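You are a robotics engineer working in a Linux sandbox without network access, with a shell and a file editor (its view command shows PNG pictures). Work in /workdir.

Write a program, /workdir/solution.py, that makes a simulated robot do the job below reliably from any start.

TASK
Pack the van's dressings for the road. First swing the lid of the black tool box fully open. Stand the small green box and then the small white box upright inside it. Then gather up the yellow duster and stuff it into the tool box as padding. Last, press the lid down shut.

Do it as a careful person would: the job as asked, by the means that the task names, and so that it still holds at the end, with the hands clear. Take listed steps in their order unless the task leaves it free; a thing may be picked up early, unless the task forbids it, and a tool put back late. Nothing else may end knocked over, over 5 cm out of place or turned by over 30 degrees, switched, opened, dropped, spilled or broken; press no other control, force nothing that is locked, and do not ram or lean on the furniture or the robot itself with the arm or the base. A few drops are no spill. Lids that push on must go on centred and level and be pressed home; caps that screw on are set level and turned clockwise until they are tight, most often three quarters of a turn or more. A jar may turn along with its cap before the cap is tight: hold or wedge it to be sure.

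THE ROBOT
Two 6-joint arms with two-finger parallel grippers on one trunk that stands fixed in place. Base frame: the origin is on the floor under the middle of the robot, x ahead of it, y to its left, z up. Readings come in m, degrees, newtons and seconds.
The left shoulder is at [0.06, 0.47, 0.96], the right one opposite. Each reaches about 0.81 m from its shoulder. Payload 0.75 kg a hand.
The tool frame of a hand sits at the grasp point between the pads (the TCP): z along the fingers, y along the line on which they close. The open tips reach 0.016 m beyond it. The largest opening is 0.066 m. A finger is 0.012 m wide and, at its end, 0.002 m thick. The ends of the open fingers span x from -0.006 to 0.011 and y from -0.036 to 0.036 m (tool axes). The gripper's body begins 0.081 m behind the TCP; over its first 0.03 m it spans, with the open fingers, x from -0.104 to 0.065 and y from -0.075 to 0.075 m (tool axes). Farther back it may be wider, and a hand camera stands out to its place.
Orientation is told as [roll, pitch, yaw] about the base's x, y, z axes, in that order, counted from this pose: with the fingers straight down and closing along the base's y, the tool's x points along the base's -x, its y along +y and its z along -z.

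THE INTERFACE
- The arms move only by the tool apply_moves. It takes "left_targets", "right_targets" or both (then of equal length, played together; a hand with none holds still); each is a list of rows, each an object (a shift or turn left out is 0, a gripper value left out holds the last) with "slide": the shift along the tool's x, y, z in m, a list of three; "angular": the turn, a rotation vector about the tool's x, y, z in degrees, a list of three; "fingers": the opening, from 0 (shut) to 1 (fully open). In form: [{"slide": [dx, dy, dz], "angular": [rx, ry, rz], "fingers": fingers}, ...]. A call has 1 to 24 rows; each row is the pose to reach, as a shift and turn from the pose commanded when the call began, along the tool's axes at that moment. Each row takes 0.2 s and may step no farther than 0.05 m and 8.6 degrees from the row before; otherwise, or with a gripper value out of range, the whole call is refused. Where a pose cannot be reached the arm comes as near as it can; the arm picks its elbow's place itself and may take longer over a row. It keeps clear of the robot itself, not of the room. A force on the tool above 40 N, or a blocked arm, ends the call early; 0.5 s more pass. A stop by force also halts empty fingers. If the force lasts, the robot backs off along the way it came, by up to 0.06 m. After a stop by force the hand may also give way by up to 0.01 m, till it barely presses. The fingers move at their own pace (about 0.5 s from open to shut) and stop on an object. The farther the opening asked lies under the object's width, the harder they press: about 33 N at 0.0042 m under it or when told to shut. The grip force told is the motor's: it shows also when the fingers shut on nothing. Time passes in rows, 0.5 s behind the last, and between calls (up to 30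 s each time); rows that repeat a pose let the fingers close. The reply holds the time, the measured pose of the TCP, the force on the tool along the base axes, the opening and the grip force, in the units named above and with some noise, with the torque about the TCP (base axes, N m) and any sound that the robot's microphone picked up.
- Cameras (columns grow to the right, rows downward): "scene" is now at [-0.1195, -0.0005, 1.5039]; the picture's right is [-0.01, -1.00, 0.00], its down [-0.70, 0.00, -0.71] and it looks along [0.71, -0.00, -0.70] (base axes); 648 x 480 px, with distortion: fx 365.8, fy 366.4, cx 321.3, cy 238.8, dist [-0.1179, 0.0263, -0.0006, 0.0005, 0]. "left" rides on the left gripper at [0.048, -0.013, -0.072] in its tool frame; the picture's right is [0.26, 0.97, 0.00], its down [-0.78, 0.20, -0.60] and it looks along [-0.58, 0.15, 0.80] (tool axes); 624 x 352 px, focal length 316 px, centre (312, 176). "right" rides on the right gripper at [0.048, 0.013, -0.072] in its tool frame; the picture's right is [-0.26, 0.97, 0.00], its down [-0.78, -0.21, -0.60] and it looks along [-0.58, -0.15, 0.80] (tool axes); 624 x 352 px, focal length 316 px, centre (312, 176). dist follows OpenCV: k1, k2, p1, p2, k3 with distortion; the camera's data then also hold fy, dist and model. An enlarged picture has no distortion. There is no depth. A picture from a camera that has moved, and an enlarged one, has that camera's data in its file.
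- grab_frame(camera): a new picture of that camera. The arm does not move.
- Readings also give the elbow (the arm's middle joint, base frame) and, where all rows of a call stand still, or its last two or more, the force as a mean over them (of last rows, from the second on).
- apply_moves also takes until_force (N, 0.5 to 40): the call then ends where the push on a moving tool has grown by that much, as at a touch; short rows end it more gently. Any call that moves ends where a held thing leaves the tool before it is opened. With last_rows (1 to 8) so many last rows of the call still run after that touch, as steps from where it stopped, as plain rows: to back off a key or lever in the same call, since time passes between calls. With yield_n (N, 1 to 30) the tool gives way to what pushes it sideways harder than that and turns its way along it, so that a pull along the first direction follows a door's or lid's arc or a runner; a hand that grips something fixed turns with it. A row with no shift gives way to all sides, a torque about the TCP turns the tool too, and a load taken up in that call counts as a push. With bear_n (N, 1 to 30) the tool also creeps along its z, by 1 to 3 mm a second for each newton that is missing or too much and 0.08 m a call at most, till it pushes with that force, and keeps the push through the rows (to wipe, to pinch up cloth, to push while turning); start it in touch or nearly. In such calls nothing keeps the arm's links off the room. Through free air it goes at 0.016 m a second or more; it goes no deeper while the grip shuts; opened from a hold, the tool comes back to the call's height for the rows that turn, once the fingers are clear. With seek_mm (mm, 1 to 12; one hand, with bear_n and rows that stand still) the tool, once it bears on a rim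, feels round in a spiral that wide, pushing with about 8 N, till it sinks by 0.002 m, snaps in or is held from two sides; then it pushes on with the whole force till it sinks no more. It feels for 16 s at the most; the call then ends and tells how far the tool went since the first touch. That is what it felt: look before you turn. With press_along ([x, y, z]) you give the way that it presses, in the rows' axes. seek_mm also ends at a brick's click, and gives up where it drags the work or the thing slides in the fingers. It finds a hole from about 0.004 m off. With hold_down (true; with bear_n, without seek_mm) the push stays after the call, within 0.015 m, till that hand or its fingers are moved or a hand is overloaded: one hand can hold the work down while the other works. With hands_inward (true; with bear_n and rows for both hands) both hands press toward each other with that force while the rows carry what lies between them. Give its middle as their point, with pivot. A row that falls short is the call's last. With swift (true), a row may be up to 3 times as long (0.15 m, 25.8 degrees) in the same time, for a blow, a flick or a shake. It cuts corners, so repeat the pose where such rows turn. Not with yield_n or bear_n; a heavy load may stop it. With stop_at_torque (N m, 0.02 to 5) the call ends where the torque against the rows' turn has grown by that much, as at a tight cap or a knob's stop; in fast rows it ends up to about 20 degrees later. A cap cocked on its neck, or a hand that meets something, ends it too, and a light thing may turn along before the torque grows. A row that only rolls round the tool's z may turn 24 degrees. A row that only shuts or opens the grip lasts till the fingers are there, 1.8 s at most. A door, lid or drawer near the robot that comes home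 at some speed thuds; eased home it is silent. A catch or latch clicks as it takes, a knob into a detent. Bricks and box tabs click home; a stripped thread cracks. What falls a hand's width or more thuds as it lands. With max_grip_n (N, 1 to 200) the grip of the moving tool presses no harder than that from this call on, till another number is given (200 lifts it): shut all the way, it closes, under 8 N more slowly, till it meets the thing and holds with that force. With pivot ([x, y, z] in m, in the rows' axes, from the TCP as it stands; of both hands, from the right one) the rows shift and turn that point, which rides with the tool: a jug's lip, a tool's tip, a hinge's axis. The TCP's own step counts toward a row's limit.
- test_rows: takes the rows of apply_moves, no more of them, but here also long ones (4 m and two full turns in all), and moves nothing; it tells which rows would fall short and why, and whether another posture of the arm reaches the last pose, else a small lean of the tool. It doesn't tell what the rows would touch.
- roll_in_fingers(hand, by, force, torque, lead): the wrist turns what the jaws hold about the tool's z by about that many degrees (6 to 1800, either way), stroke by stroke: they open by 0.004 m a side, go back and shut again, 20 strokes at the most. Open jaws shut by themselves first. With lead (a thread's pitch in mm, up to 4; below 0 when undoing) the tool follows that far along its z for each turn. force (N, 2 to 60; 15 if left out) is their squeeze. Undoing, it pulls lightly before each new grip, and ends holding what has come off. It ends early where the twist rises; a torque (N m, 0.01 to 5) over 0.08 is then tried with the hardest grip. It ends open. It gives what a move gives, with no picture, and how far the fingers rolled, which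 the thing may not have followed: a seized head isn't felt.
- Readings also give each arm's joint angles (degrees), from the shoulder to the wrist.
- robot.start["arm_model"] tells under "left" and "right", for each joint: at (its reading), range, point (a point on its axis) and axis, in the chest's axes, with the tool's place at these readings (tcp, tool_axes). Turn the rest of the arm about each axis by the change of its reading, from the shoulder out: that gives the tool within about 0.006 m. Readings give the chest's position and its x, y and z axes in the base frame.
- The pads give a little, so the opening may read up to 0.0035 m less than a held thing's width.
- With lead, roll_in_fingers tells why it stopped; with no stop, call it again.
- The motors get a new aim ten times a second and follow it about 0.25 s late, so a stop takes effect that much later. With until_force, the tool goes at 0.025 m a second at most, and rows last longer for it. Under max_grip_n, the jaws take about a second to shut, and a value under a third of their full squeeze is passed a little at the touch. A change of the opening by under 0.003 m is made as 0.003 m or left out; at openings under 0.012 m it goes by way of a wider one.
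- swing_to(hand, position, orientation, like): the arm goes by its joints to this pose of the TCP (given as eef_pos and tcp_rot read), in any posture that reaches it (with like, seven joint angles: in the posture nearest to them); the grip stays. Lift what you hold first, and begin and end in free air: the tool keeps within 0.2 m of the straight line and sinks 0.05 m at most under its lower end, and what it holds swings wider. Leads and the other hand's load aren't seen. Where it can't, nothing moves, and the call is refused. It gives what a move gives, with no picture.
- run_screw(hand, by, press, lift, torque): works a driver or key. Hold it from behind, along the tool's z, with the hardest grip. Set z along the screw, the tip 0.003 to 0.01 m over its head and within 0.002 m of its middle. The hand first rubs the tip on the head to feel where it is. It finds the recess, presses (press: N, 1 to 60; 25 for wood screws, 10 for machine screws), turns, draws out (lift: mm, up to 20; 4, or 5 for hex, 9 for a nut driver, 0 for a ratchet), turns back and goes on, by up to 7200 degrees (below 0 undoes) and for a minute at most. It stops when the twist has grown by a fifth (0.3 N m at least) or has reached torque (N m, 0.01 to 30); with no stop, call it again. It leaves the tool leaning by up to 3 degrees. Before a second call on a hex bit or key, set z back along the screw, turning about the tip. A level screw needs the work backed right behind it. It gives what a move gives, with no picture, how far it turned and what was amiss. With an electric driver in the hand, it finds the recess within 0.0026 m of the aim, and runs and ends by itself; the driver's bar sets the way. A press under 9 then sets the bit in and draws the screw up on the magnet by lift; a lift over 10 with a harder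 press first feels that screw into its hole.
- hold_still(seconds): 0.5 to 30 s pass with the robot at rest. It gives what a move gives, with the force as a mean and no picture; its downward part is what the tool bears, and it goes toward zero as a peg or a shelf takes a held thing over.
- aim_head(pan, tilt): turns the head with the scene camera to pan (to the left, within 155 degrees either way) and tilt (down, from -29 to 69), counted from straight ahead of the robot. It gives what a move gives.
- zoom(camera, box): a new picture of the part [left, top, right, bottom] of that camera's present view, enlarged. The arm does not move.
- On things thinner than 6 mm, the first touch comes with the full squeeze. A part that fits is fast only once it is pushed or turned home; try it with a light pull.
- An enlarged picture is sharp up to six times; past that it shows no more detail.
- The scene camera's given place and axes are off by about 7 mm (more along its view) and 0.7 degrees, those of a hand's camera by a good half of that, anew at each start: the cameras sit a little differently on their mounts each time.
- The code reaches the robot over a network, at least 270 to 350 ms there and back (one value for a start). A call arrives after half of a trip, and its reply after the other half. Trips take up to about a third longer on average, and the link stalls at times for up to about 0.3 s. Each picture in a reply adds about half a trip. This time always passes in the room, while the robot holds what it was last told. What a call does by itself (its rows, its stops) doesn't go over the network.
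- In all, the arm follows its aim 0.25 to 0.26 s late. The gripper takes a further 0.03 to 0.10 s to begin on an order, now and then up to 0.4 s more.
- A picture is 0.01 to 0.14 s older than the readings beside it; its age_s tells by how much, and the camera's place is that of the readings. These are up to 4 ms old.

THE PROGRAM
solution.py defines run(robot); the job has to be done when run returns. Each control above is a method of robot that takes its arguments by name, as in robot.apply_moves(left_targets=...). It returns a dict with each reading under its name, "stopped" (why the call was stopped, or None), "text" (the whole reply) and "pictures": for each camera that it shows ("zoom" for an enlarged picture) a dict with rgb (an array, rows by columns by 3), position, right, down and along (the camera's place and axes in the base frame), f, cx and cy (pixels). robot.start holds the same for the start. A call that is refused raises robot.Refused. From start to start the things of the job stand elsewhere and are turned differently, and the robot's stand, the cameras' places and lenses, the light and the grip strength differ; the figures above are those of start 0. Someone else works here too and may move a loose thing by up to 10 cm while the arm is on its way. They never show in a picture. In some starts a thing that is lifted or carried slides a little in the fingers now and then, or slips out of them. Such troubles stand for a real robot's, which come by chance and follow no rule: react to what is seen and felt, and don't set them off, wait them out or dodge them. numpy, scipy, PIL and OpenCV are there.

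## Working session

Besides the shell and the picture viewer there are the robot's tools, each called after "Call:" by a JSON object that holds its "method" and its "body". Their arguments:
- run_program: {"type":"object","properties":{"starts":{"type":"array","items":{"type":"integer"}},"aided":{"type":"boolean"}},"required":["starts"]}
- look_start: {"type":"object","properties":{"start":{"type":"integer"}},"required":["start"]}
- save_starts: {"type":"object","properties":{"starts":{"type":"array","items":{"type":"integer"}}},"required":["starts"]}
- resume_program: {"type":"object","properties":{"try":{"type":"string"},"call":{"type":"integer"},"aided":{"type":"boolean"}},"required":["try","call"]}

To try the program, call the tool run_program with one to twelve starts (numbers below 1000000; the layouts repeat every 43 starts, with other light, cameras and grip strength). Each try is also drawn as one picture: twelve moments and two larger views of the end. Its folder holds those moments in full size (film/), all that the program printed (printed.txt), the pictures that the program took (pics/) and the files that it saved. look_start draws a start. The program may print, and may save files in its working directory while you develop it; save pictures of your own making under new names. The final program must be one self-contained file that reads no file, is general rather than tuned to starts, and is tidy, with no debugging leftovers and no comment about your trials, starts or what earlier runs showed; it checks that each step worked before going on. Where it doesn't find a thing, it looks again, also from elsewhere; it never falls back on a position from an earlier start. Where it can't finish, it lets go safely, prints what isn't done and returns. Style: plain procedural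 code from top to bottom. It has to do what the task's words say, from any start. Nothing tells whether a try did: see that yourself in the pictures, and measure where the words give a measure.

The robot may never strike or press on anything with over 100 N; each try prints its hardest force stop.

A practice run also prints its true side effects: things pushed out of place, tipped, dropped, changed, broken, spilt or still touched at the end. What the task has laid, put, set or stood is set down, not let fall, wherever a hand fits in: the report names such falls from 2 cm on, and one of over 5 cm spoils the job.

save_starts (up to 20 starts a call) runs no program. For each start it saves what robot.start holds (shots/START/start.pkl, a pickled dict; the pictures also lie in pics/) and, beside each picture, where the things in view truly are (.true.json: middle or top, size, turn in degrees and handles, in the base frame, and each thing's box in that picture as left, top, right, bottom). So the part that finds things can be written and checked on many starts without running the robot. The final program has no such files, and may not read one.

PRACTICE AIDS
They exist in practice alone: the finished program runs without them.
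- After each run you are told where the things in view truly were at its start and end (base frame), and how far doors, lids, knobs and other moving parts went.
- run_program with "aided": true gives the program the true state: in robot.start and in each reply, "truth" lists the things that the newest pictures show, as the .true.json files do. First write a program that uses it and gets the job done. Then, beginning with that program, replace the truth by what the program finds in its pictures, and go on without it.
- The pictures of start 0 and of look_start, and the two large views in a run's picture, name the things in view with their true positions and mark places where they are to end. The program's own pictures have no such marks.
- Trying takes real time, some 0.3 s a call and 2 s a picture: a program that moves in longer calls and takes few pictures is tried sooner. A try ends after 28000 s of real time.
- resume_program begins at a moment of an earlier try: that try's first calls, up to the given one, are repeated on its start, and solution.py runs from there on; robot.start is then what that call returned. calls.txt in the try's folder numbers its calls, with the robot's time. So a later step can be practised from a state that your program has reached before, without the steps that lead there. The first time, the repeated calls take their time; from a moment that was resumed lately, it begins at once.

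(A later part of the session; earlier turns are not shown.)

```bash
cd /workdir && ls src dev runs | head -100 && wc -l src/*.py && cat src/a_head.py src/b_geom.py
```

```text
dev:
a.jpg
aided.py
base0.py
data.py
dbg.py
exp1.py
exp2.py
exp3.py
f1.py
f2.py
f3.py
f4.py
f5.py
f6.py
f7.py
kin0.py
lay.py
lidonly.py
mk.sh
noduster.py
o1.txt
o2.txt
p1.py
p10.py
p11.py
p12.py
p13.py
p14.py
p15.py
p16.py
p2.py
p3.py
p4.py
p5.py
p6.py
p7.py
p8.py
p9.py
s1.jpg
s2.jpg
s3.jpg
sheet.py
showlog.py
summ.py
t1.py
t2.py
t3.py
t4.py
t5.py
t6.py
wrap.py

runs:
002_start1
005_start2
005_start30
005_start6
006_start30
006_start6
007_start16
008_start19
009_start30
010_start19
011_start19
011_start2
011_start6
012_start19
012_start2
013_start0
013_start16
013_start23
013_start26
013_start30
013_start31
013_start33
013_start42
013_start6
013_start8
014_start44
014_start49
014_start66
014_start73
015_start59
015_start66
015_start73
015_start85
016_start63
016_start66
016_start73
016_start85

src:
a_head.py
b_geom.py
c_path.py
d_move.py
e_plan.py
f_see.py
g_steps.py
   50 src/a_head.py
  214 src/b_geom.py
   72 src/c_path.py
  145 src/d_move.py
  271 src/e_plan.py
  357 src/f_see.py
  310 src/g_steps.py
 1419 total
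"""Pack the van's dressings: open the tool box, stand two cartons in it, add the duster, shut it.

Lengths are in metres and angles in radians. A pose is a pair (position, axes) in the base frame.
The tool box's own frame has x along its length and y towards its hinge. A point of the lid is
given as (along the hinge, out from the hinge, up from the lid's rim).
"""
import functools
import itertools

import cv2
import numpy as np
from scipy import ndimage
from scipy.spatial.transform import Rotation

rad = np.radians
UP = np.array([0.0, 0.0, 1.0])
FINGERS_DOWN = np.diag([-1.0, 1.0, -1.0])

TABLE_Z = 0.88
TABLE_DEPTH = 0.365
BOX_HALF = np.array([0.197, 0.1])
BOX_HEIGHT = 0.123
BOX_FLOOR = 0.004
HINGE = np.array([0.0, 0.106, 0.124])
LID_REACH = 0.207
LID_DEPTH = 0.05
LID_OPEN = rad(105)
LID_POISED = rad(67)
CARTONS = {"green": np.array([0.066, 0.04, 0.065]), "white": np.array([0.066, 0.04, 0.08])}

SHOULDER = {"left": np.array([0.06, 0.47, 0.96]), "right": np.array([0.06, -0.47, 0.96])}
UPPER_ARM = np.array([0.06, 0.0, 0.3])
FOREARM = 0.3
HAND = 0.2
TIP = 0.016
WIDEST = 0.066
DECK_Z = 0.833
DECK_MIDDLE = np.array([-0.0315, 0.0, DECK_Z - 0.001])
DECK_HALF = np.array([0.2095, 0.602, 0.001])
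MOUNT_ERROR = np.array([0.007, 0.007, 0.007, 0.012, 0.012, 0.012])
HOME = rad([0, -19.3, 91, 0, 109, 0])
EYE = np.array([0.048, 0.0, -0.072])
SIGHT = np.array([-0.4, 0.0, 0.917])
LOOK = (0.02, 0, -0.065)
JOINT_LOW = rad([-110, -60, 24, -150, 14, -166])
JOINT_HIGH = rad([110, 62, 152, 150, 118, 166])


class Failed(Exception):
    """A step that cannot be finished."""


# ---------------------------------------------------------------- geometry

def turn(axis, angle):
    """Rotation matrices about x (0), y (1) or z (2), for one angle or an array of them."""
    angle = np.asarray(angle, float)
    i, j = (axis + 1) % 3, (axis + 2) % 3
    m = np.zeros(angle.shape + (3, 3))
    m[..., axis, axis] = 1
    m[..., i, i] = m[..., j, j] = np.cos(angle)
    m[..., j, i] = np.sin(angle)
    m[..., i, j] = -np.sin(angle)
    return m


def apply(axes, vectors):
    return (axes @ np.asarray(vectors, float)[..., None])[..., 0]


def grid(*values):
    """All combinations of the values, one flat array for each argument."""
    return [v.ravel() for v in np.meshgrid(*values, indexing="ij")]


def tool_axes(heading, tilt, roll=0.0):
    """Fingers tilted from straight down towards a heading, then rolled about their own line."""
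    return turn(2, heading) @ turn(1, -np.asarray(tilt)) @ FINGERS_DOWN @ turn(2, roll)


def ground(x):
    """The height of what a thing at this x stands on: the robot's deck or the table."""
    return np.where(x < DECK_MIDDLE[0] + DECK_HALF[0], DECK_Z, TABLE_Z)


def box_pose(box):
    return np.array([box[0], box[1], TABLE_Z]), turn(2, box[2])


def box_point(box, points):
    origin, axes = box_pose(box)
    return origin + apply(axes, points)


def in_box_frame(box, points):
    origin, axes = box_pose(box)
    return (points - origin) @ axes


def lid_pose(box, angle):
    """The hinge's middle and the lid's axes; the second axis runs from the hinge to the front."""
    return box_point(box, HINGE), turn(2, box[2]) @ turn(0, -np.asarray(angle)) @ turn(2, np.pi)


def lid_point(box, angle, points):
    origin, axes = lid_pose(box, angle)
    return origin + apply(axes, points)


# ---------------------------------------------------------------- the arms

def link_poses(side, q):
    """Poses of upper arm, forearm, lower forearm, wrist and tool for rows of joint angles."""
    upper = turn(2, q[..., 0]) @ turn(1, q[..., 1])
    fore = upper @ turn(1, q[..., 2] - np.pi / 2)
    lower = fore @ turn(0, q[..., 3])
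    wrist = lower @ turn(1, q[..., 4])
    tool = wrist @ turn(0, q[..., 5]) @ turn(1, np.pi / 2)
    elbow = SHOULDER[side] + upper @ UPPER_ARM
    centre = elbow + FOREARM * fore[..., 0]
    shoulder = np.broadcast_to(SHOULDER[side], elbow.shape)
    return [(shoulder, upper), (elbow, fore), (centre, lower), (centre, wrist),
            (centre + HAND * tool[..., 2], tool)]


def tool_pose(side, q):
    return link_poses(side, np.asarray(q))[-1]


def joints_for(side, position, axes):
    """Elbow-up joint angles for tool poses; out of reach, the elbow comes out beyond its limit."""
    arm = position - HAND * axes[..., 2] - SHOULDER[side]
    out, up = np.hypot(arm[..., 0], arm[..., 1]), arm[..., 2]
    length = np.linalg.norm(UPPER_ARM)
    span = np.minimum(np.hypot(out, up), length + FOREARM)
    rise = np.arctan2(up, out) + np.arccos(
        np.clip((length ** 2 + span ** 2 - FOREARM ** 2) / (2 * length * span), -1, 1))
    slope = np.arctan2(up - length * np.sin(rise), out - length * np.cos(rise))
    waist = np.arctan2(arm[..., 1], arm[..., 0])
    shoulder = np.arctan2(UPPER_ARM[2], UPPER_ARM[0]) - rise
    m = np.swapaxes(turn(2, waist) @ turn(1, -slope), -1, -2) @ axes @ turn(1, -np.pi / 2)
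    return np.stack([waist, shoulder, np.pi / 2 - shoulder - slope,
                     np.arctan2(m[..., 1, 0], -m[..., 2, 0]), np.arccos(np.clip(m[..., 0, 0], -1, 1)),
                     np.arctan2(m[..., 0, 1], m[..., 0, 2])], -1)


def within_limits(q):
    bracket_on_forearm = (np.abs(q[..., 5]) > rad(105)) & (q[..., 4] > rad(100))
    return np.all((q > JOINT_LOW) & (q < JOINT_HIGH), -1) & ~bracket_on_forearm


def finger_balls(opening):
    """Balls (x, y, z, radius) in the tool frame that cover both fingers."""
    slices = [(0.002, 0.001, 0.012, 0.004), (0.005, 0.003, 0.002, 0.005), (0.008, 0.006, -0.011, 0.007),
              (0.011, 0.011, -0.026, 0.009), (0.015, 0.019, -0.046, 0.012), (0.012, 0.02, -0.067, 0.012)]
    return np.array([(0.001 + a * x, b * (opening / 2 + y), z, r)
                     for x, y, z, r in slices for a in (-1, 1) for b in (-1, 1)])


LINK_BALLS = [
    np.array([(0, 0, z, 0.026) for z in (0.14, 0.18, 0.22)]
             + [(x, y, 0.29, 0.034) for x in (0.0, 0.045) for y in (-0.022, 0.022)]),
    np.array([(x, y, 0, 0.029) for x in (0.02, 0.055) for y in (-0.022, 0.022)]
             + [(x, 0, 0, 0.024) for x in (0.09, 0.115, 0.14, 0.165, 0.19)]),
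    np.array([(x, y, 0, 0.026) for x in (-0.078, -0.052, -0.026, 0.0) for y in (-0.016, 0.016)]),
    np.array([(x, y, 0, 0.024) for x in (0.025, 0.05) for y in (-0.014, 0.014)]),
    np.array([(x * (0.021 - 0.18 * abs(y)), y, -0.092, 0.013)
              for x in (-1, 1) for y in (-0.064, -0.043, -0.021, 0.0, 0.021, 0.043, 0.064)]
             + [(0.054, -0.014, -0.08, 0.014), (0.054, 0.014, -0.08, 0.014), (-0.012, 0, -0.12, 0.028),
                (-0.058, 0, -0.132, 0.016), (-0.092, 0, -0.122, 0.03)])]


def arm_balls(side, q, opening, load=None):
    """Centres and radii of the balls that cover the arm, then the fingers, then any load."""
    poses = link_poses(side, q)
    parts = list(zip(poses, LINK_BALLS))
    if opening is not None:
        parts.append((poses[-1], finger_balls(opening)))
    if load is not None:
        parts.append(((poses[-1][0], np.eye(3)) if load["hangs"] else poses[-1], load["balls"]))
    centres = [p[..., None, :] + balls[:, :3] @ np.swapaxes(axes, -1, -2) for (p, axes), balls in parts]
    return np.concatenate(centres, -2), np.concatenate([balls[:, 3] for _, balls in parts])


# ---------------------------------------------------------------- obstacles

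def block(pose, low, high):
    """A cuboid as (centre, axes, half size), from two opposite corners in a frame."""
    low, high = np.array(low, float), np.array(high, float)
    return pose[0] + pose[1] @ (low + high) / 2, pose[1], np.abs(high - low) / 2


def room_blocks(world):
    """The table, the pegboard with what hangs on it, and the robot's own trunk."""
    base = (np.zeros(3), np.eye(3))
    back = world["back"]
    return [block(base, (back - TABLE_DEPTH, -2, 0), (2, 2, TABLE_Z)),
            block(base, (back - 0.022, -2, TABLE_Z + 0.21), (2, 2, 3)),
            block(base, (back - 0.04, -2, TABLE_Z + 0.4), (2, 2, 3)),
            block(base, (back + 0.01, -2, 0), (2, 2, 3)),
            block(base, (-1, -0.15, 0), (-0.03, 0.15, 3))]


def tub_blocks(box):
    pose = box_pose(box)
    x, y = BOX_HALF
    return ([block(pose, (s * (x - 0.008), -y, 0), (s * x, y, BOX_HEIGHT)) for s in (-1, 1)]
            + [block(pose, (-x, s * (y - 0.008), 0), (x, s * (y + 0.003), BOX_HEIGHT)) for s in (-1, 1)])


def lid_blocks(box, angle, hollow=False):
    """The lid's shell (or just its top and front), its carrying handle and its two latch plates."""
    pose = lid_pose(box, angle)
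    x = BOX_HALF[0]
    shell = [(0.003, LID_DEPTH - 0.005), (LID_REACH - 0.006, 0)] if hollow else [(0.003, 0)]
    return ([block(pose, (-x, y, z), (x, LID_REACH, LID_DEPTH)) for y, z in shell]
            + [block(pose, (-0.07, 0.095, LID_DEPTH), (0.07, 0.117, LID_DEPTH + 0.033))]
            + [block(pose, (s * 0.09, LID_REACH, -0.013), (s * 0.135, LID_REACH + 0.005, 0.025)) for s in (-1, 1)])


def carton_block(carton):
    return carton["centre"], carton["axes"], carton["size"] / 2


def carton_balls(size):
    """Balls that fill a carton, about its middle."""
    return np.array([(*(np.array(corner) * (size / 2 - 0.009)), 0.011)
                     for corner in itertools.product((-1, 0, 1), (-1, 1), (-1, 0, 1))])


def obstacles(world, without=()):
    blocks = room_blocks(world)
    if "tub" not in without:
        blocks += tub_blocks(world["box"])
    if "lid" not in without:
        blocks += lid_blocks(world["box"], world["lid"])
    return blocks + [carton_block(c) for name, c in world["cartons"].items() if name not in without]


def distance_to(blocks, centres, radii):
    """The least gap between any ball and any block, for each row of balls."""
    centres = centres.astype(np.float32)
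    gaps = np.full(centres.shape[:-1], 9, np.float32)
    for middle, axes, half in blocks:
        d = np.abs((centres - np.float32(middle)) @ np.float32(axes)) - np.float32(half)
        deepest = np.maximum(np.maximum(d[..., 0], d[..., 1]), d[..., 2])
        np.maximum(d, 0, out=d)
        np.minimum(gaps, np.sqrt(np.einsum("...i,...i", d, d)) + np.minimum(deepest, 0), out=gaps)
    return (gaps - radii).min(-1)


def clearance(side, q, blocks, opening, load=None):
    """Free room round the arm for rows of joint angles; -1 where the joints are out of range."""
    q = np.atleast_2d(q)
    room = np.full(len(q), -1.0)
    good = np.flatnonzero(within_limits(q))
    for i in range(0, len(good), 500):
        rows = good[i:i + 500]
        centres, radii = arm_balls(side, q[rows], opening, load)
        hand = slice(len(LINK_BALLS[0]) + len(LINK_BALLS[1]), None)
        own_base = np.linalg.norm(centres[:, hand] - SHOULDER[side], axis=-1) - radii[hand] - 0.1
        room[rows] = np.min([distance_to(blocks, centres, radii), own_base.min(-1),
                             (centres[..., 2] - radii).min(-1) - DECK_Z], 0)
    return room
```

```bash
cd /workdir && cat src/c_path.py src/d_move.py
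```

```text
# ---------------------------------------------------------------- paths

LEVER = np.array([0.5, 0.5, 0.35, 0.15, 0.2, 0.15])


def stride(a, b):
    """About how far the hand travels between two sets of joint angles."""
    return np.linalg.norm((a - b) * LEVER, axis=-1)


def between(a, b, step):
    return np.linspace(a, b, int(np.ceil(stride(a, b) / step)) + 1)[1:]


def grow_trees(start, goal, free, rng, tries):
    """Join two postures by growing a random tree from each; None if they do not meet."""
    trees = [[[start]], [[goal]]]
    for i in range(tries):
        target = start + rng.uniform() * (goal - start) + rng.normal(size=6) * rad([18, 22, 22, 35, 28, 35])
        target = np.clip(target, JOINT_LOW + 0.02, JOINT_HIGH - 0.02)
        ends = {}
        for k in (i % 2, 1 - i % 2):
            branch = trees[k][np.argmin(stride(np.array([b[-1] for b in trees[k]]), target))]
            steps = between(branch[-1], target, 0.012)
            passed = int(np.cumprod(free(steps)).sum())
            if passed == 0:
                break
            trees[k] += [branch + [steps[n]] for n in range(passed - 1, -1, -6)]
            ends[k] = branch + [steps[passed - 1]]
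            target = steps[passed - 1]
            if len(ends) == 2 and passed == len(steps):
                return ends[0] + ends[1][-2::-1]
    return None


def shorten(path, free, rng):
    for _ in range(40):
        dense = np.vstack([path[:1]] + [between(a, b, 0.02) for a, b in zip(path, path[1:])])
        i, j = np.sort(rng.choice(len(dense), 2, replace=False))
        if free(between(dense[i], dense[j], 0.012)).all():
            path = list(dense[:i + 1]) + list(dense[j:])
    return path


def plan_path(start, goal, room, least=0.005):
    """Postures from start to goal with as wide a berth as can be found, or None."""
    rng = np.random.default_rng(0)
    at_start, at_goal = room(np.array([start, goal])) - 0.003
    for margin in (0.04, 0.028, 0.019, 0.012, 0.005):
        if margin < least:
            break

        def free(q):
            need = np.minimum(at_start + 0.15 * stride(q, start), at_goal + 0.15 * stride(q, goal))
            return room(q) >= np.minimum(need, margin)

        if stride(start, goal) < 0.005 or free(between(start, goal, 0.012)).all():
            return [start, goal]
        path = grow_trees(start, goal, free, rng, 250)
        if path is not None:
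            return shorten(path, free, rng)
    return None


def straight(side, a, b, step=0.008):
    """Postures that carry the tool along a straight line from pose a to pose b."""
    spin = Rotation.from_matrix(a[1].T @ b[1]).as_rotvec()
    count = int(np.ceil(max(np.linalg.norm(b[0] - a[0]) / step, np.linalg.norm(spin) / rad(3), 1)))
    t = np.linspace(0, 1, count + 1)[:, None]
    return joints_for(side, a[0] + t * (b[0] - a[0]), a[1] @ Rotation.from_rotvec(t * spin).as_matrix())


# ---------------------------------------------------------------- moving

def call(job, control, **arguments):
    reply = getattr(job["robot"], control)(**arguments)
    job["clicked"] |= "click" in reply["text"]
    if "t" in reply:
        job["reply"] = reply
    return reply


def reading_signs(side):
    return np.array([1, 1, 1, 1, 1, 1] if side == "right" else [-1, 1, 1, -1, 1, -1])


def joints_now(job, side):
    return rad(np.delete(job["reply"][side + "_joint angles"], 2)) * reading_signs(side)


def pose_now(job, side):
    return tool_pose(side, joints_now(job, side))


def grip_width(job, side):
    return job["reply"][side + "_grip_width"]


def lead(side, q, slack):
    """How far a command has to run ahead of each joint, against friction and the arm's weight."""
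    reach = np.linalg.norm((tool_pose(side, q)[0] - SHOULDER[side])[:2])
    return rad(slack * [0.2, 0.4 + reach, 0.55, 0.1, 0.3, 0.1] - [0, 2.5 * reach, 0, 0, 0, 0])


def take_over(job, side):
    """Command the posture that the arm is in, so that later rows count from a known pose."""
    arm = job[side]
    q = joints_now(job, side)
    arm.update(q=q, slack=np.zeros(6), trim=np.zeros(6), sent=q + lead(side, q, np.zeros(6)))
    position, axes = tool_pose(side, arm["sent"])
    try:
        call(job, "swing_to", hand=side, position=position.tolist(),
             orientation=Rotation.from_matrix(axes @ FINGERS_DOWN).as_euler("xyz", degrees=True).tolist(),
             like=list(job["reply"][side + "_joint angles"]))
    except job["robot"].Refused:
        arm["sent"] = q


def rows_to(job, side, commands):
    origin, axes = tool_pose(side, job[side]["sent"])
    positions, turns = tool_pose(side, commands)
    spins = Rotation.from_matrix(axes.T @ turns).as_rotvec(degrees=True)
    return [{"slide": slide.tolist(), "angular": spin.tolist(), "fingers": job[side]["opening"] / WIDEST}
            for slide, spin in zip((positions - origin) @ axes, spins)]


def send(job, side, commands, **options):
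    """Play joint commands as rows. False if the arm was stopped or fell short."""
    arm = job[side]
    rows = []
    for command in commands:
        last = rows[-1] if rows else arm["sent"]
        (p0, a0), (p1, a1) = tool_pose(side, last), tool_pose(side, command)
        parts = max(np.linalg.norm(p1 - p0) / 0.045, Rotation.from_matrix(a0.T @ a1).magnitude() / rad(7.8), 1)
        rows += list(np.linspace(last, command, int(np.ceil(parts)) + 1)[1:])
    for i in range(0, len(rows), 24):
        batch = np.array(rows[i:i + 24])
        reply = call(job, "apply_moves", **{side + "_targets": rows_to(job, side, batch)}, **options)
        arm["sent"] = batch[-1]
        if reply["stopped"] or "out of reach" in reply["text"]:
            take_over(job, side)
            return False
    return True


def follow(job, side, path, pace=0.03, **options):
    """Move through the postures, about `pace` for each row."""
    arm = job[side]
    path = np.vstack([arm["q"], path])
    along = np.concatenate([[0], np.cumsum(stride(path[1:], path[:-1]))])
    marks = np.linspace(0, along[-1], int(along[-1] / pace) + 2)[1:]
    commands = []
    for q in np.stack([np.interp(marks, along, joint) for joint in path.T], -1):
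        arm["slack"] = np.clip(arm["slack"] + (q - arm["q"]) / rad(0.4), -1, 1)
        arm["trim"] = arm["trim"] * np.exp(-stride(q, arm["q"]) / 0.2)
        arm["q"] = q
        commands.append(q + lead(side, q, arm["slack"]) + arm["trim"])
    return send(job, side, commands + commands[-1:], **options)


def lag(job, side):
    return np.linalg.norm(pose_now(job, side)[0] - tool_pose(side, job[side]["q"])[0])


def settle(job, side, within=0.003):
    """Take out what is left between the wanted and the measured posture."""
    arm = job[side]
    for _ in range(3):
        if lag(job, side) < within:
            return
        miss = arm["q"] - joints_now(job, side)
        way = np.sign(miss) * (np.abs(miss) * LEVER > 0.0012)
        arm["trim"] = arm["trim"] + np.clip(miss, -0.02, 0.02) * (way * arm["slack"] > 0.9)
        arm["slack"] = np.where(way != 0, way, arm["slack"])
        send(job, side, [arm["q"] + lead(side, arm["q"], arm["slack"]) + arm["trim"]] * 2)


def slide_through(job, side, poses, pace=0.025, **options):
    """Carry the tool from pose to pose on straight lines, without a halt."""
    poses = [tool_pose(side, job[side]["q"])] + list(poses)
    path = np.vstack([straight(side, a, b) for a, b in zip(poses, poses[1:])])
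    usable = np.all((path > JOINT_LOW - rad(6)) & (path < JOINT_HIGH + rad(4)), -1)
    usable[1:] &= stride(path[1:], path[:-1]) < 0.1
    count = int(np.cumprod(usable).sum())
    return count > 1 and follow(job, side, path[1:count], pace, **options) and count == len(path)


def pressing(job, side, way, force):
    """The options that make a move push along a direction with that force."""
    return {"bear_n": force, "press_along": (way @ tool_pose(side, job[side]["sent"])[1]).tolist()}


def bear(job, side, way, force, rows, **options):
    """Creep along a direction till the tool pushes with that force."""
    return send(job, side, [job[side]["sent"]] * rows, **pressing(job, side, way, force), **options)


def reach(job, side, pose, pace=0.025):
    """Slide to a pose, also past a stop that the joints' friction causes. False if the tool is held back."""
    return any(slide_through(job, side, [pose], pace) for _ in range(3)) and lag(job, side) < 0.012


def set_fingers(job, side, opening, **options):
    job[side]["opening"] = opening
    return send(job, side, [job[side]["sent"]] * 2, **options)


def travel(job, side, goal, blocks=None, load=None, pace=0.045):
    """Go to a posture by a way that clears everything."""
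    blocks = obstacles(job) if blocks is None else blocks
    opening = grip_width(job, side)
    path = plan_path(job[side]["q"], goal, lambda q: clearance(side, q, blocks, opening, load))
    if path is None:
        raise Failed(f"the {side} arm has no clear way")
    return follow(job, side, np.array(path), pace)
```

```bash
cd /workdir && cat src/e_plan.py
```

```text
# ---------------------------------------------------------------- choosing poses

HEADINGS = rad(np.arange(-180, 180, 15))
ROLLS = rad([0, 90, 180, 270])
RELEASE = 0.056


def shifted(pose, shift=(0, 0, 0), own=(0, 0, 0)):
    """A pose moved along the base's axes and along its own."""
    return pose[0] + shift + apply(pose[1], own), pose[1]


def reachable(side, stages):
    """Postures for stages of (poses, obstacles, opening), and which candidates the arm can follow."""
    postures = np.array([joints_for(side, *poses) for poses, _, _ in stages])
    return postures, within_limits(postures).all(0) & (np.abs(np.diff(postures, axis=0)) < rad(45)).all((0, 2))


def room_along(side, stages, postures):
    room = np.ones(postures.shape[1])
    for q, (_, blocks, opening) in zip(postures, stages):
        alive = room > -0.02
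        room[alive] = np.minimum(room[alive], clearance(side, q[alive], blocks, opening))
    return room


def worth(room, ample):
    return np.minimum(room, ample) + np.minimum(room - 0.012, 0)


def choose(job, stages, poses, cost, ample, sides=("left", "right")):
    """The arm and the series of poses with the most room (up to ample) for the least cost."""
    best = {"score": -1.0, "room": -1.0}
    for side in sides:
        postures, usable = reachable(side, stages)
        total = cost + 0.0005 * np.abs(postures[0] - HOME)[:, 3:].sum(-1)
        total += 0.02 * np.maximum(rad([50, 35]) - postures[..., [2, 4]].min(0), 0).sum(-1)
        total += job["variety"] * job["random"].random(len(total))
        order = np.flatnonzero(usable)[np.argsort(total[usable])]
        for rows in np.split(order, range(400, len(order), 400)):
            if len(rows) == 0 or ample - total[rows[0]] <= best["score"]:
                break
            room = room_along(side, stages, postures[:, rows])
            score = worth(room, ample) - total[rows]
            if score.max() > best["score"]:
                k = rows[np.argmax(score)]
                best = {"side": side, "score": score.max(), "room": room[np.argmax(score)], "index": k,
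                        "poses": [(p[k], axes[k]) for p, axes in poses]}
    return best


def plan_look(job, point):
    """A pose from which a hand's camera looks steeply down on a point, past the tool box."""
    distance, heading, tilt, roll = grid([0.18, 0.23, 0.28], HEADINGS, rad(np.arange(0, 76, 15)), ROLLS)
    axes = tool_axes(heading, tilt, roll)
    sight = apply(axes, SIGHT)
    pose = (point - distance[:, None] * sight - apply(axes, EYE), axes)
    ray = point - np.linspace(0.03, 0.18, 8)[:, None] * sight[:, None]
    gap = distance_to(tub_blocks(job["box"]) + lid_blocks(job["box"], job["lid"]), ray, 0)
    cost = 0.02 * np.abs(np.arccos(-sight[:, 2]) - rad(20)) + 0.5 * np.maximum(0.04 - gap, 0) + 0.05 * distance
    return choose(job, [(pose, obstacles(job), WIDEST)], [pose], cost, 0.03)


def against_lid(box, angle, spots, axes, opens, gap=0.0):
    """Tool poses in which the shut fingers lie against the lid, from inside or from outside."""
    origin, frame = lid_pose(box, angle)
    balls = finger_balls(0.0)
    tcp = spots - TIP * (frame.T @ axes)[..., 2]
    x, y, z = np.moveaxis(tcp[:, None] + balls[:, :3] @ np.swapaxes(frame.T @ axes, -1, -2), -1, 0)
    radius = balls[:, 3]
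    inset = np.minimum(BOX_HALF[0] - np.abs(x), LID_REACH - y)
    if opens:
        face = np.where((inset > radius + 0.008) & (gap == 0), LID_DEPTH - 0.005, -gap)
        shift = np.where(inset > -radius / 2, face - radius - z, np.inf).min(-1)
    else:
        shift = np.where(inset > -radius / 2, LID_DEPTH + gap + radius - z, -np.inf).max(-1)
    return origin + apply(frame, tcp + shift[:, None] * UP), axes


def plan_lid_push(job, angles):
    """Shut fingers that push the lid through these angles."""
    opens = angles[-1] > angles[0]
    x, y, gap, heading, tilt, roll = grid([-0.17, -0.12, 0.12, 0.17], [0.14, 0.18], [0.02, 0.035], HEADINGS,
                                          rad(np.arange(0, 106, 15)), ROLLS)
    spots, axes = np.stack([x, y, 0 * x], -1), tool_axes(heading, tilt, roll)
    poses = [against_lid(job["box"], angles[0], spots, axes, opens, gap[:, None])]
    stages = [(poses[0], obstacles(job), 0.0)]
    for angle in angles:
        poses.append(against_lid(job["box"], angle, spots, axes, opens))
        stages += [(poses[-1], obstacles({**job, "lid": angle}), None), (poses[-1], obstacles(job, ["lid"]), 0.0)]
    facing = np.abs(axes[..., 2] @ lid_pose(job["box"], np.mean(angles))[1][:, 2])
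    return choose(job, stages, poses, 0.004 * (1 - facing) + 0.05 * (0.18 - y), 0.03)


def plan_lid_pinch(job):
    """A light pinch on the lid's side wall that draws it past its balance. The lid then sinks on the
    opened fingers, which tip down so that they can slip out from under its front without catching."""
    end, y, skew, first, last, roll = grid([-1, 1], [0.15, 0.165], rad([-20, -10, 0, 10, 20]),
                                           rad([60, 70, 80, 90]), rad([50, 60]), [0, np.pi])
    angles = [job["lid"], rad(82), rad(58), rad(40), rad(24)]
    tilts = [first, (first + np.pi / 2) / 2, np.pi / 2, (last + np.pi / 2) / 2, last]
    poses = [(lid_point(job["box"], angle, np.stack([end * (BOX_HALF[0] - 0.002), y, depth + 0 * y], -1)),
              tool_axes(job["box"][2] + np.pi / 2 + skew, tilt + 0 * y, roll))
             for angle, depth, tilt in zip(angles, (0.008, 0.008, 0.008, -0.004, -0.02), tilts)]
    poses = [shifted(poses[0], own=(0, 0, -0.07))] + poses + [shifted(poses[-1], own=(0, 0, -0.09))]
    stages = [(poses[0], obstacles(job), RELEASE)]
    for angle, pose in zip(angles, poses[1:]):
        walls = lid_blocks(job["box"], angle, hollow=True) if angle > rad(50) else []
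        stages += [(pose, obstacles({**job, "lid": angle}), None), (pose, obstacles(job, ["lid"]) + walls, 0.004)]
    stages.append((poses[-1], obstacles({**job, "lid": 0}), RELEASE))
    cost = 0.01 * np.abs(skew) + 0.15 * (0.165 - y) + 0.003 * (np.pi / 2 - first) + 0.003 * last
    return choose(job, stages, poses, cost, 0.015)


def plan_lid_press(job):
    """Shut fingertips, as upright as may be, on the front of the lowered lid."""
    x, heading, tilt, roll = grid(np.linspace(-0.15, 0.15, 7), HEADINGS, rad(np.arange(0, 61, 7.5)), ROLLS)
    touch = shifted((lid_point(job["box"], job["lid"], np.stack([x, 0.172 + 0 * x, LID_DEPTH + 0 * x], -1)),
                     tool_axes(heading, tilt, roll)), own=(0, 0, -TIP))
    poses = [shifted(touch, 0.035 * UP), touch]
    stages = [(poses[0], obstacles(job), 0.0), (shifted(touch, -0.02 * UP), obstacles(job), None)]
    return choose(job, stages, poses, 0.015 * tilt + 0.02 * np.abs(x), ample=0.015)


def plan_box_shift(job, distance):
    """Shut fingertips at the wall that faces the robot, which slide the box that far along x."""
    heading, tilt, roll = grid(HEADINGS, rad(np.arange(0, 76, 7.5)), ROLLS)
    way, towards = np.sign(distance), -box_pose(job["box"])[1][0, :2]
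    reach = np.min((BOX_HALF - 0.004 + 0.008 * way) / np.maximum(np.abs(towards), 1e-6))
    tips = np.tile(box_point(job["box"], [*(towards * reach), BOX_HEIGHT - 0.025]), (len(tilt), 1))
    touch = shifted((tips, tool_axes(heading, tilt, roll)), own=(0, 0, -TIP))
    poses = [shifted(touch, shift) for shift in ((-0.035 * way, 0, 0.05), (-0.035 * way, 0, 0), (distance, 0, 0))]
    moved = {**job, "box": job["box"] + (distance, 0, 0)}
    stages = [(poses[0], obstacles(job), 0.0), (poses[1], obstacles(job), 0.0), (poses[2], obstacles(moved), None),
              (shifted(poses[2], (-0.015 * way, 0, 0)), obstacles(moved), 0.0)]
    return choose(job, stages, poses, 0.01 * np.abs(touch[1][:, 0, 2]) + 0.003 * tilt, ample=0.012)


def carton_grips():
    """Ways to hold a carton, as poses from the middle of its top, and what each costs."""
    tilt, roll, along, depth = grid(rad(np.arange(-60, 61, 15)), [0, np.pi], [-0.017, 0, 0.017], [0.005, 0.016])
    cost = 0.15 * np.abs(along) + 0.4 * (0.016 - depth) + 0.003 * tilt ** 2
    return np.stack([along, 0 * along, -depth], -1), tool_axes(0 * tilt, tilt, roll), cost


def grip_poses(tops, frames, points, axes):
    return tops + apply(frames, points), frames @ axes


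def carton_top(carton):
    return carton["centre"] + carton["axes"][:, 2] * carton["size"][2] / 2


def rate_picks(job, side, name):
    """For each grip: the best score for picking the carton up with it, and how to go about it."""
    carton = job["cartons"][name]
    points, axes, grip_cost = carton_grips()
    grip, lean, twist = grid(np.arange(len(points)), rad([0, -8, 8, -16, 16]), rad([0, -10, 10, -20, 20]))
    slanted = turn(2, twist) @ turn(0, lean) @ axes[grip]
    pose = grip_poses(carton_top(carton), carton["axes"], points[grip], slanted)
    openings = np.array([WIDEST, RELEASE])
    rooms = np.full((len(grip), 2), -1.0)
    for k, opening in enumerate(openings):
        stages = [(p, obstacles(job, [name]), opening)
                  for p in (shifted(pose, own=LOOK), pose, shifted(pose, 0.04 * UP))]
        postures, usable = reachable(side, stages)
        rooms[usable, k] = room_along(side, stages, postures[:, usable])
    eye_height = shifted(pose, own=EYE + LOOK)[0][:, 2] - carton_top(carton)[2]
    cost = grip_cost[grip] + 0.02 * np.abs(lean) + 0.012 * np.abs(twist) + 0.15 * np.maximum(0.05 - eye_height, 0)
    cost = cost[:, None] + 0.5 * (WIDEST - openings)
    score = (worth(rooms, 0.02) - cost).reshape(len(points), -1)
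    best = np.argmax(score, 1) + np.arange(len(points)) * score.shape[1]
    return [{"side": side, "score": score.flat[k], "room": rooms.flat[k], "opening": openings[k % 2],
             "point": points[grip[k // 2]], "axes": slanted[k // 2], "held": axes[grip[k // 2]]} for k in best]


def box_spots(job, name):
    """Places for a carton on the box's floor, towards the chosen end: tops, frames and costs."""
    x, y, yaw = grid(np.linspace(-0.063, 0.147, 11), np.linspace(-0.051, 0.051, 7), HEADINGS)
    tops = box_point(job["box"], np.stack([job["end"] * x, y, 0 * x + BOX_FLOOR + CARTONS[name][2]], -1))
    frames = turn(2, job["box"][2] + yaw)
    balls = carton_balls(CARTONS[name])
    centres = (tops - UP * (CARTONS[name][2] / 2 - 0.03))[:, None] + balls[:, :3] @ np.swapaxes(frames, -1, -2)
    gap = distance_to(obstacles(job, [name]), centres, balls[:, 3])
    cost = 0.07 * (0.147 - x) + 0.6 * np.maximum(0.02 - gap, 0)
    return tops[gap > 0.008], frames[gap > 0.008], cost[gap > 0.008]


def deck_spots(name, side, grip):
    """Places on the robot's own deck from which this arm can take a carton with this grip."""
    y, yaw = grid([-0.1, 0.0, 0.1], HEADINGS)
    tops, frames = np.stack([0.07 + 0 * y, y, 0 * y + DECK_Z + CARTONS[name][2]], -1), turn(2, yaw)
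    pose = grip_poses(tops, frames, grip["point"], grip["held"])
    stages = [(shifted(pose, own=LOOK), [], WIDEST), (pose, [], WIDEST), (shifted(pose, 0.04 * UP), [], WIDEST)]
    postures, usable = reachable(side, stages)
    cost = 0.03 * ~usable + 0.002 * np.abs(postures[1] - HOME)[:, 3:].sum(-1)
    return tops, frames, cost - cost.min()


def plan_placing(job, side, name, spots, picks):
    """The best of these picks together with a spot to stand the carton on."""
    tops, frames, cost = spots
    pick, spot = grid(np.arange(len(picks)), np.arange(len(tops)))
    points, axes, scores = (np.array([p[key] for p in picks])[pick] for key in ("point", "held", "score"))
    pose = grip_poses(tops[spot], frames[spot], points, axes)
    poses = [shifted(pose, h * UP) for h in (0.1, 0.05, 0)]
    plan = choose(job, [(p, obstacles(job, [name]), RELEASE) for p in poses], poses, cost[spot] - scores, 0.02, [side])
    if "index" in plan:
        k = plan["index"]
        plan.update(pick=picks[pick[k]], carton={"centre": tops[spot[k]] - UP * CARTONS[name][2] / 2,
                                                 "axes": frames[spot[k]], "size": CARTONS[name]})
    return plan


def plan_transfer(job, name):
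    """How to get a carton into the box: straight, or by way of the deck for a new grip."""
    spots = box_spots(job, name)
    free = [{"score": -cost, "point": point, "held": axes} for point, axes, cost in zip(*carton_grips())]
    final = max((plan_placing(job, side, name, spots, free) for side in SHOULDER), key=lambda p: p["score"])
    plans = []
    for side in SHOULDER:
        picks = [pick for pick in rate_picks(job, side, name) if pick["room"] > 0]
        if not picks or "pick" not in final:
            continue
        plan = plan_placing(job, side, name, spots, picks)
        plans.append({**plan, "ends": plan.get("carton")})
        if job["cartons"][name]["centre"][2] > TABLE_Z:
            plan = plan_placing(job, side, name, deck_spots(name, final["side"], final["pick"]), picks)
            plans.append({**plan, "ends": final["carton"], "score": plan["score"] + final["score"] - 0.028})
    return max(plans, key=lambda plan: plan["score"], default={"score": -1.0, "room": -1.0})


def plan_duster_lift(job, side, point):
    """An upright pinch near a point of the duster, and a lift till the cloth hangs free."""
    dx, dy, yaw, tilt = grid([-0.02, 0, 0.02], [-0.02, 0, 0.02, 0.04], HEADINGS, rad([0, 15, 30, 45]))
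    waist = np.arctan2(*(point - SHOULDER[side])[1::-1])
    tips = point + np.stack([dx, dy, 0 * dx], -1)
    poses = [(tips + (TIP + h) * UP, tool_axes(waist + 0 * yaw, t * tilt, yaw))
             for h, t in ((0.06, 0), (0, 0), (0.1, 0.2), (0.18, 0.6), (0.26, 1))]
    stages = [(pose, obstacles(job), opening) for pose, opening in zip(poses, (WIDEST, None, 0.0, 0.0, 0.0))]
    cost = 0.2 * np.hypot(dx, dy) + 0.004 * np.abs(np.sin(yaw)) + 0.002 * tilt
    return choose(job, stages, poses, cost, 0.02, [side])


def plan_duster_drop(job, side):
    """A way straight down into the free part of the box, deep enough to draw the cloth in."""
    x, low, heading, more, last, roll = grid(np.linspace(-0.1, 0.1, 6), [0.05, 0.08, 0.11], HEADINGS,
                                             rad([0, 20, 40, 60]), rad([0, 15, 30, 45, 60]), ROLLS)
    foot = box_point(job["box"], np.stack([x, 0 * x, 0 * x], -1))
    poses = [(foot + (low + t * (0.35 - low))[:, None] * UP, tool_axes(heading, last + t * t * more, roll))
             for t in (1, 0.75, 0.5, 0.25, 0)]
    stages = [(pose, obstacles(job), 0.0) for pose in poses[:3]] + [(pose, obstacles(job), 0.04) for pose in poses[3:]]
    crowding = sum(np.maximum(0.13 - np.linalg.norm((foot - c["centre"])[:, :2], axis=-1), 0)
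                   for c in job["cartons"].values())
    return choose(job, stages, poses, 0.15 * crowding + 0.15 * low + 0.002 * more, 0.02, [side])


def choose_end(job):
    """The end of the open box at which the cartons best stand, with the duster beside them."""
    scores = {}
    for end in (-1, 1):
        world = {**job, "end": end, "cartons": dict(job["cartons"])}
        scores[end] = 0
        for name in job["cartons"]:
            plan = plan_transfer(world, name)
            scores[end] += plan["score"]
            world["cartons"][name] = plan.get("ends") or world["cartons"][name]
        scores[end] += 0.5 * max(plan_duster_drop(world, "left")["score"], -0.02)
    return max(scores, key=scores.get)
```

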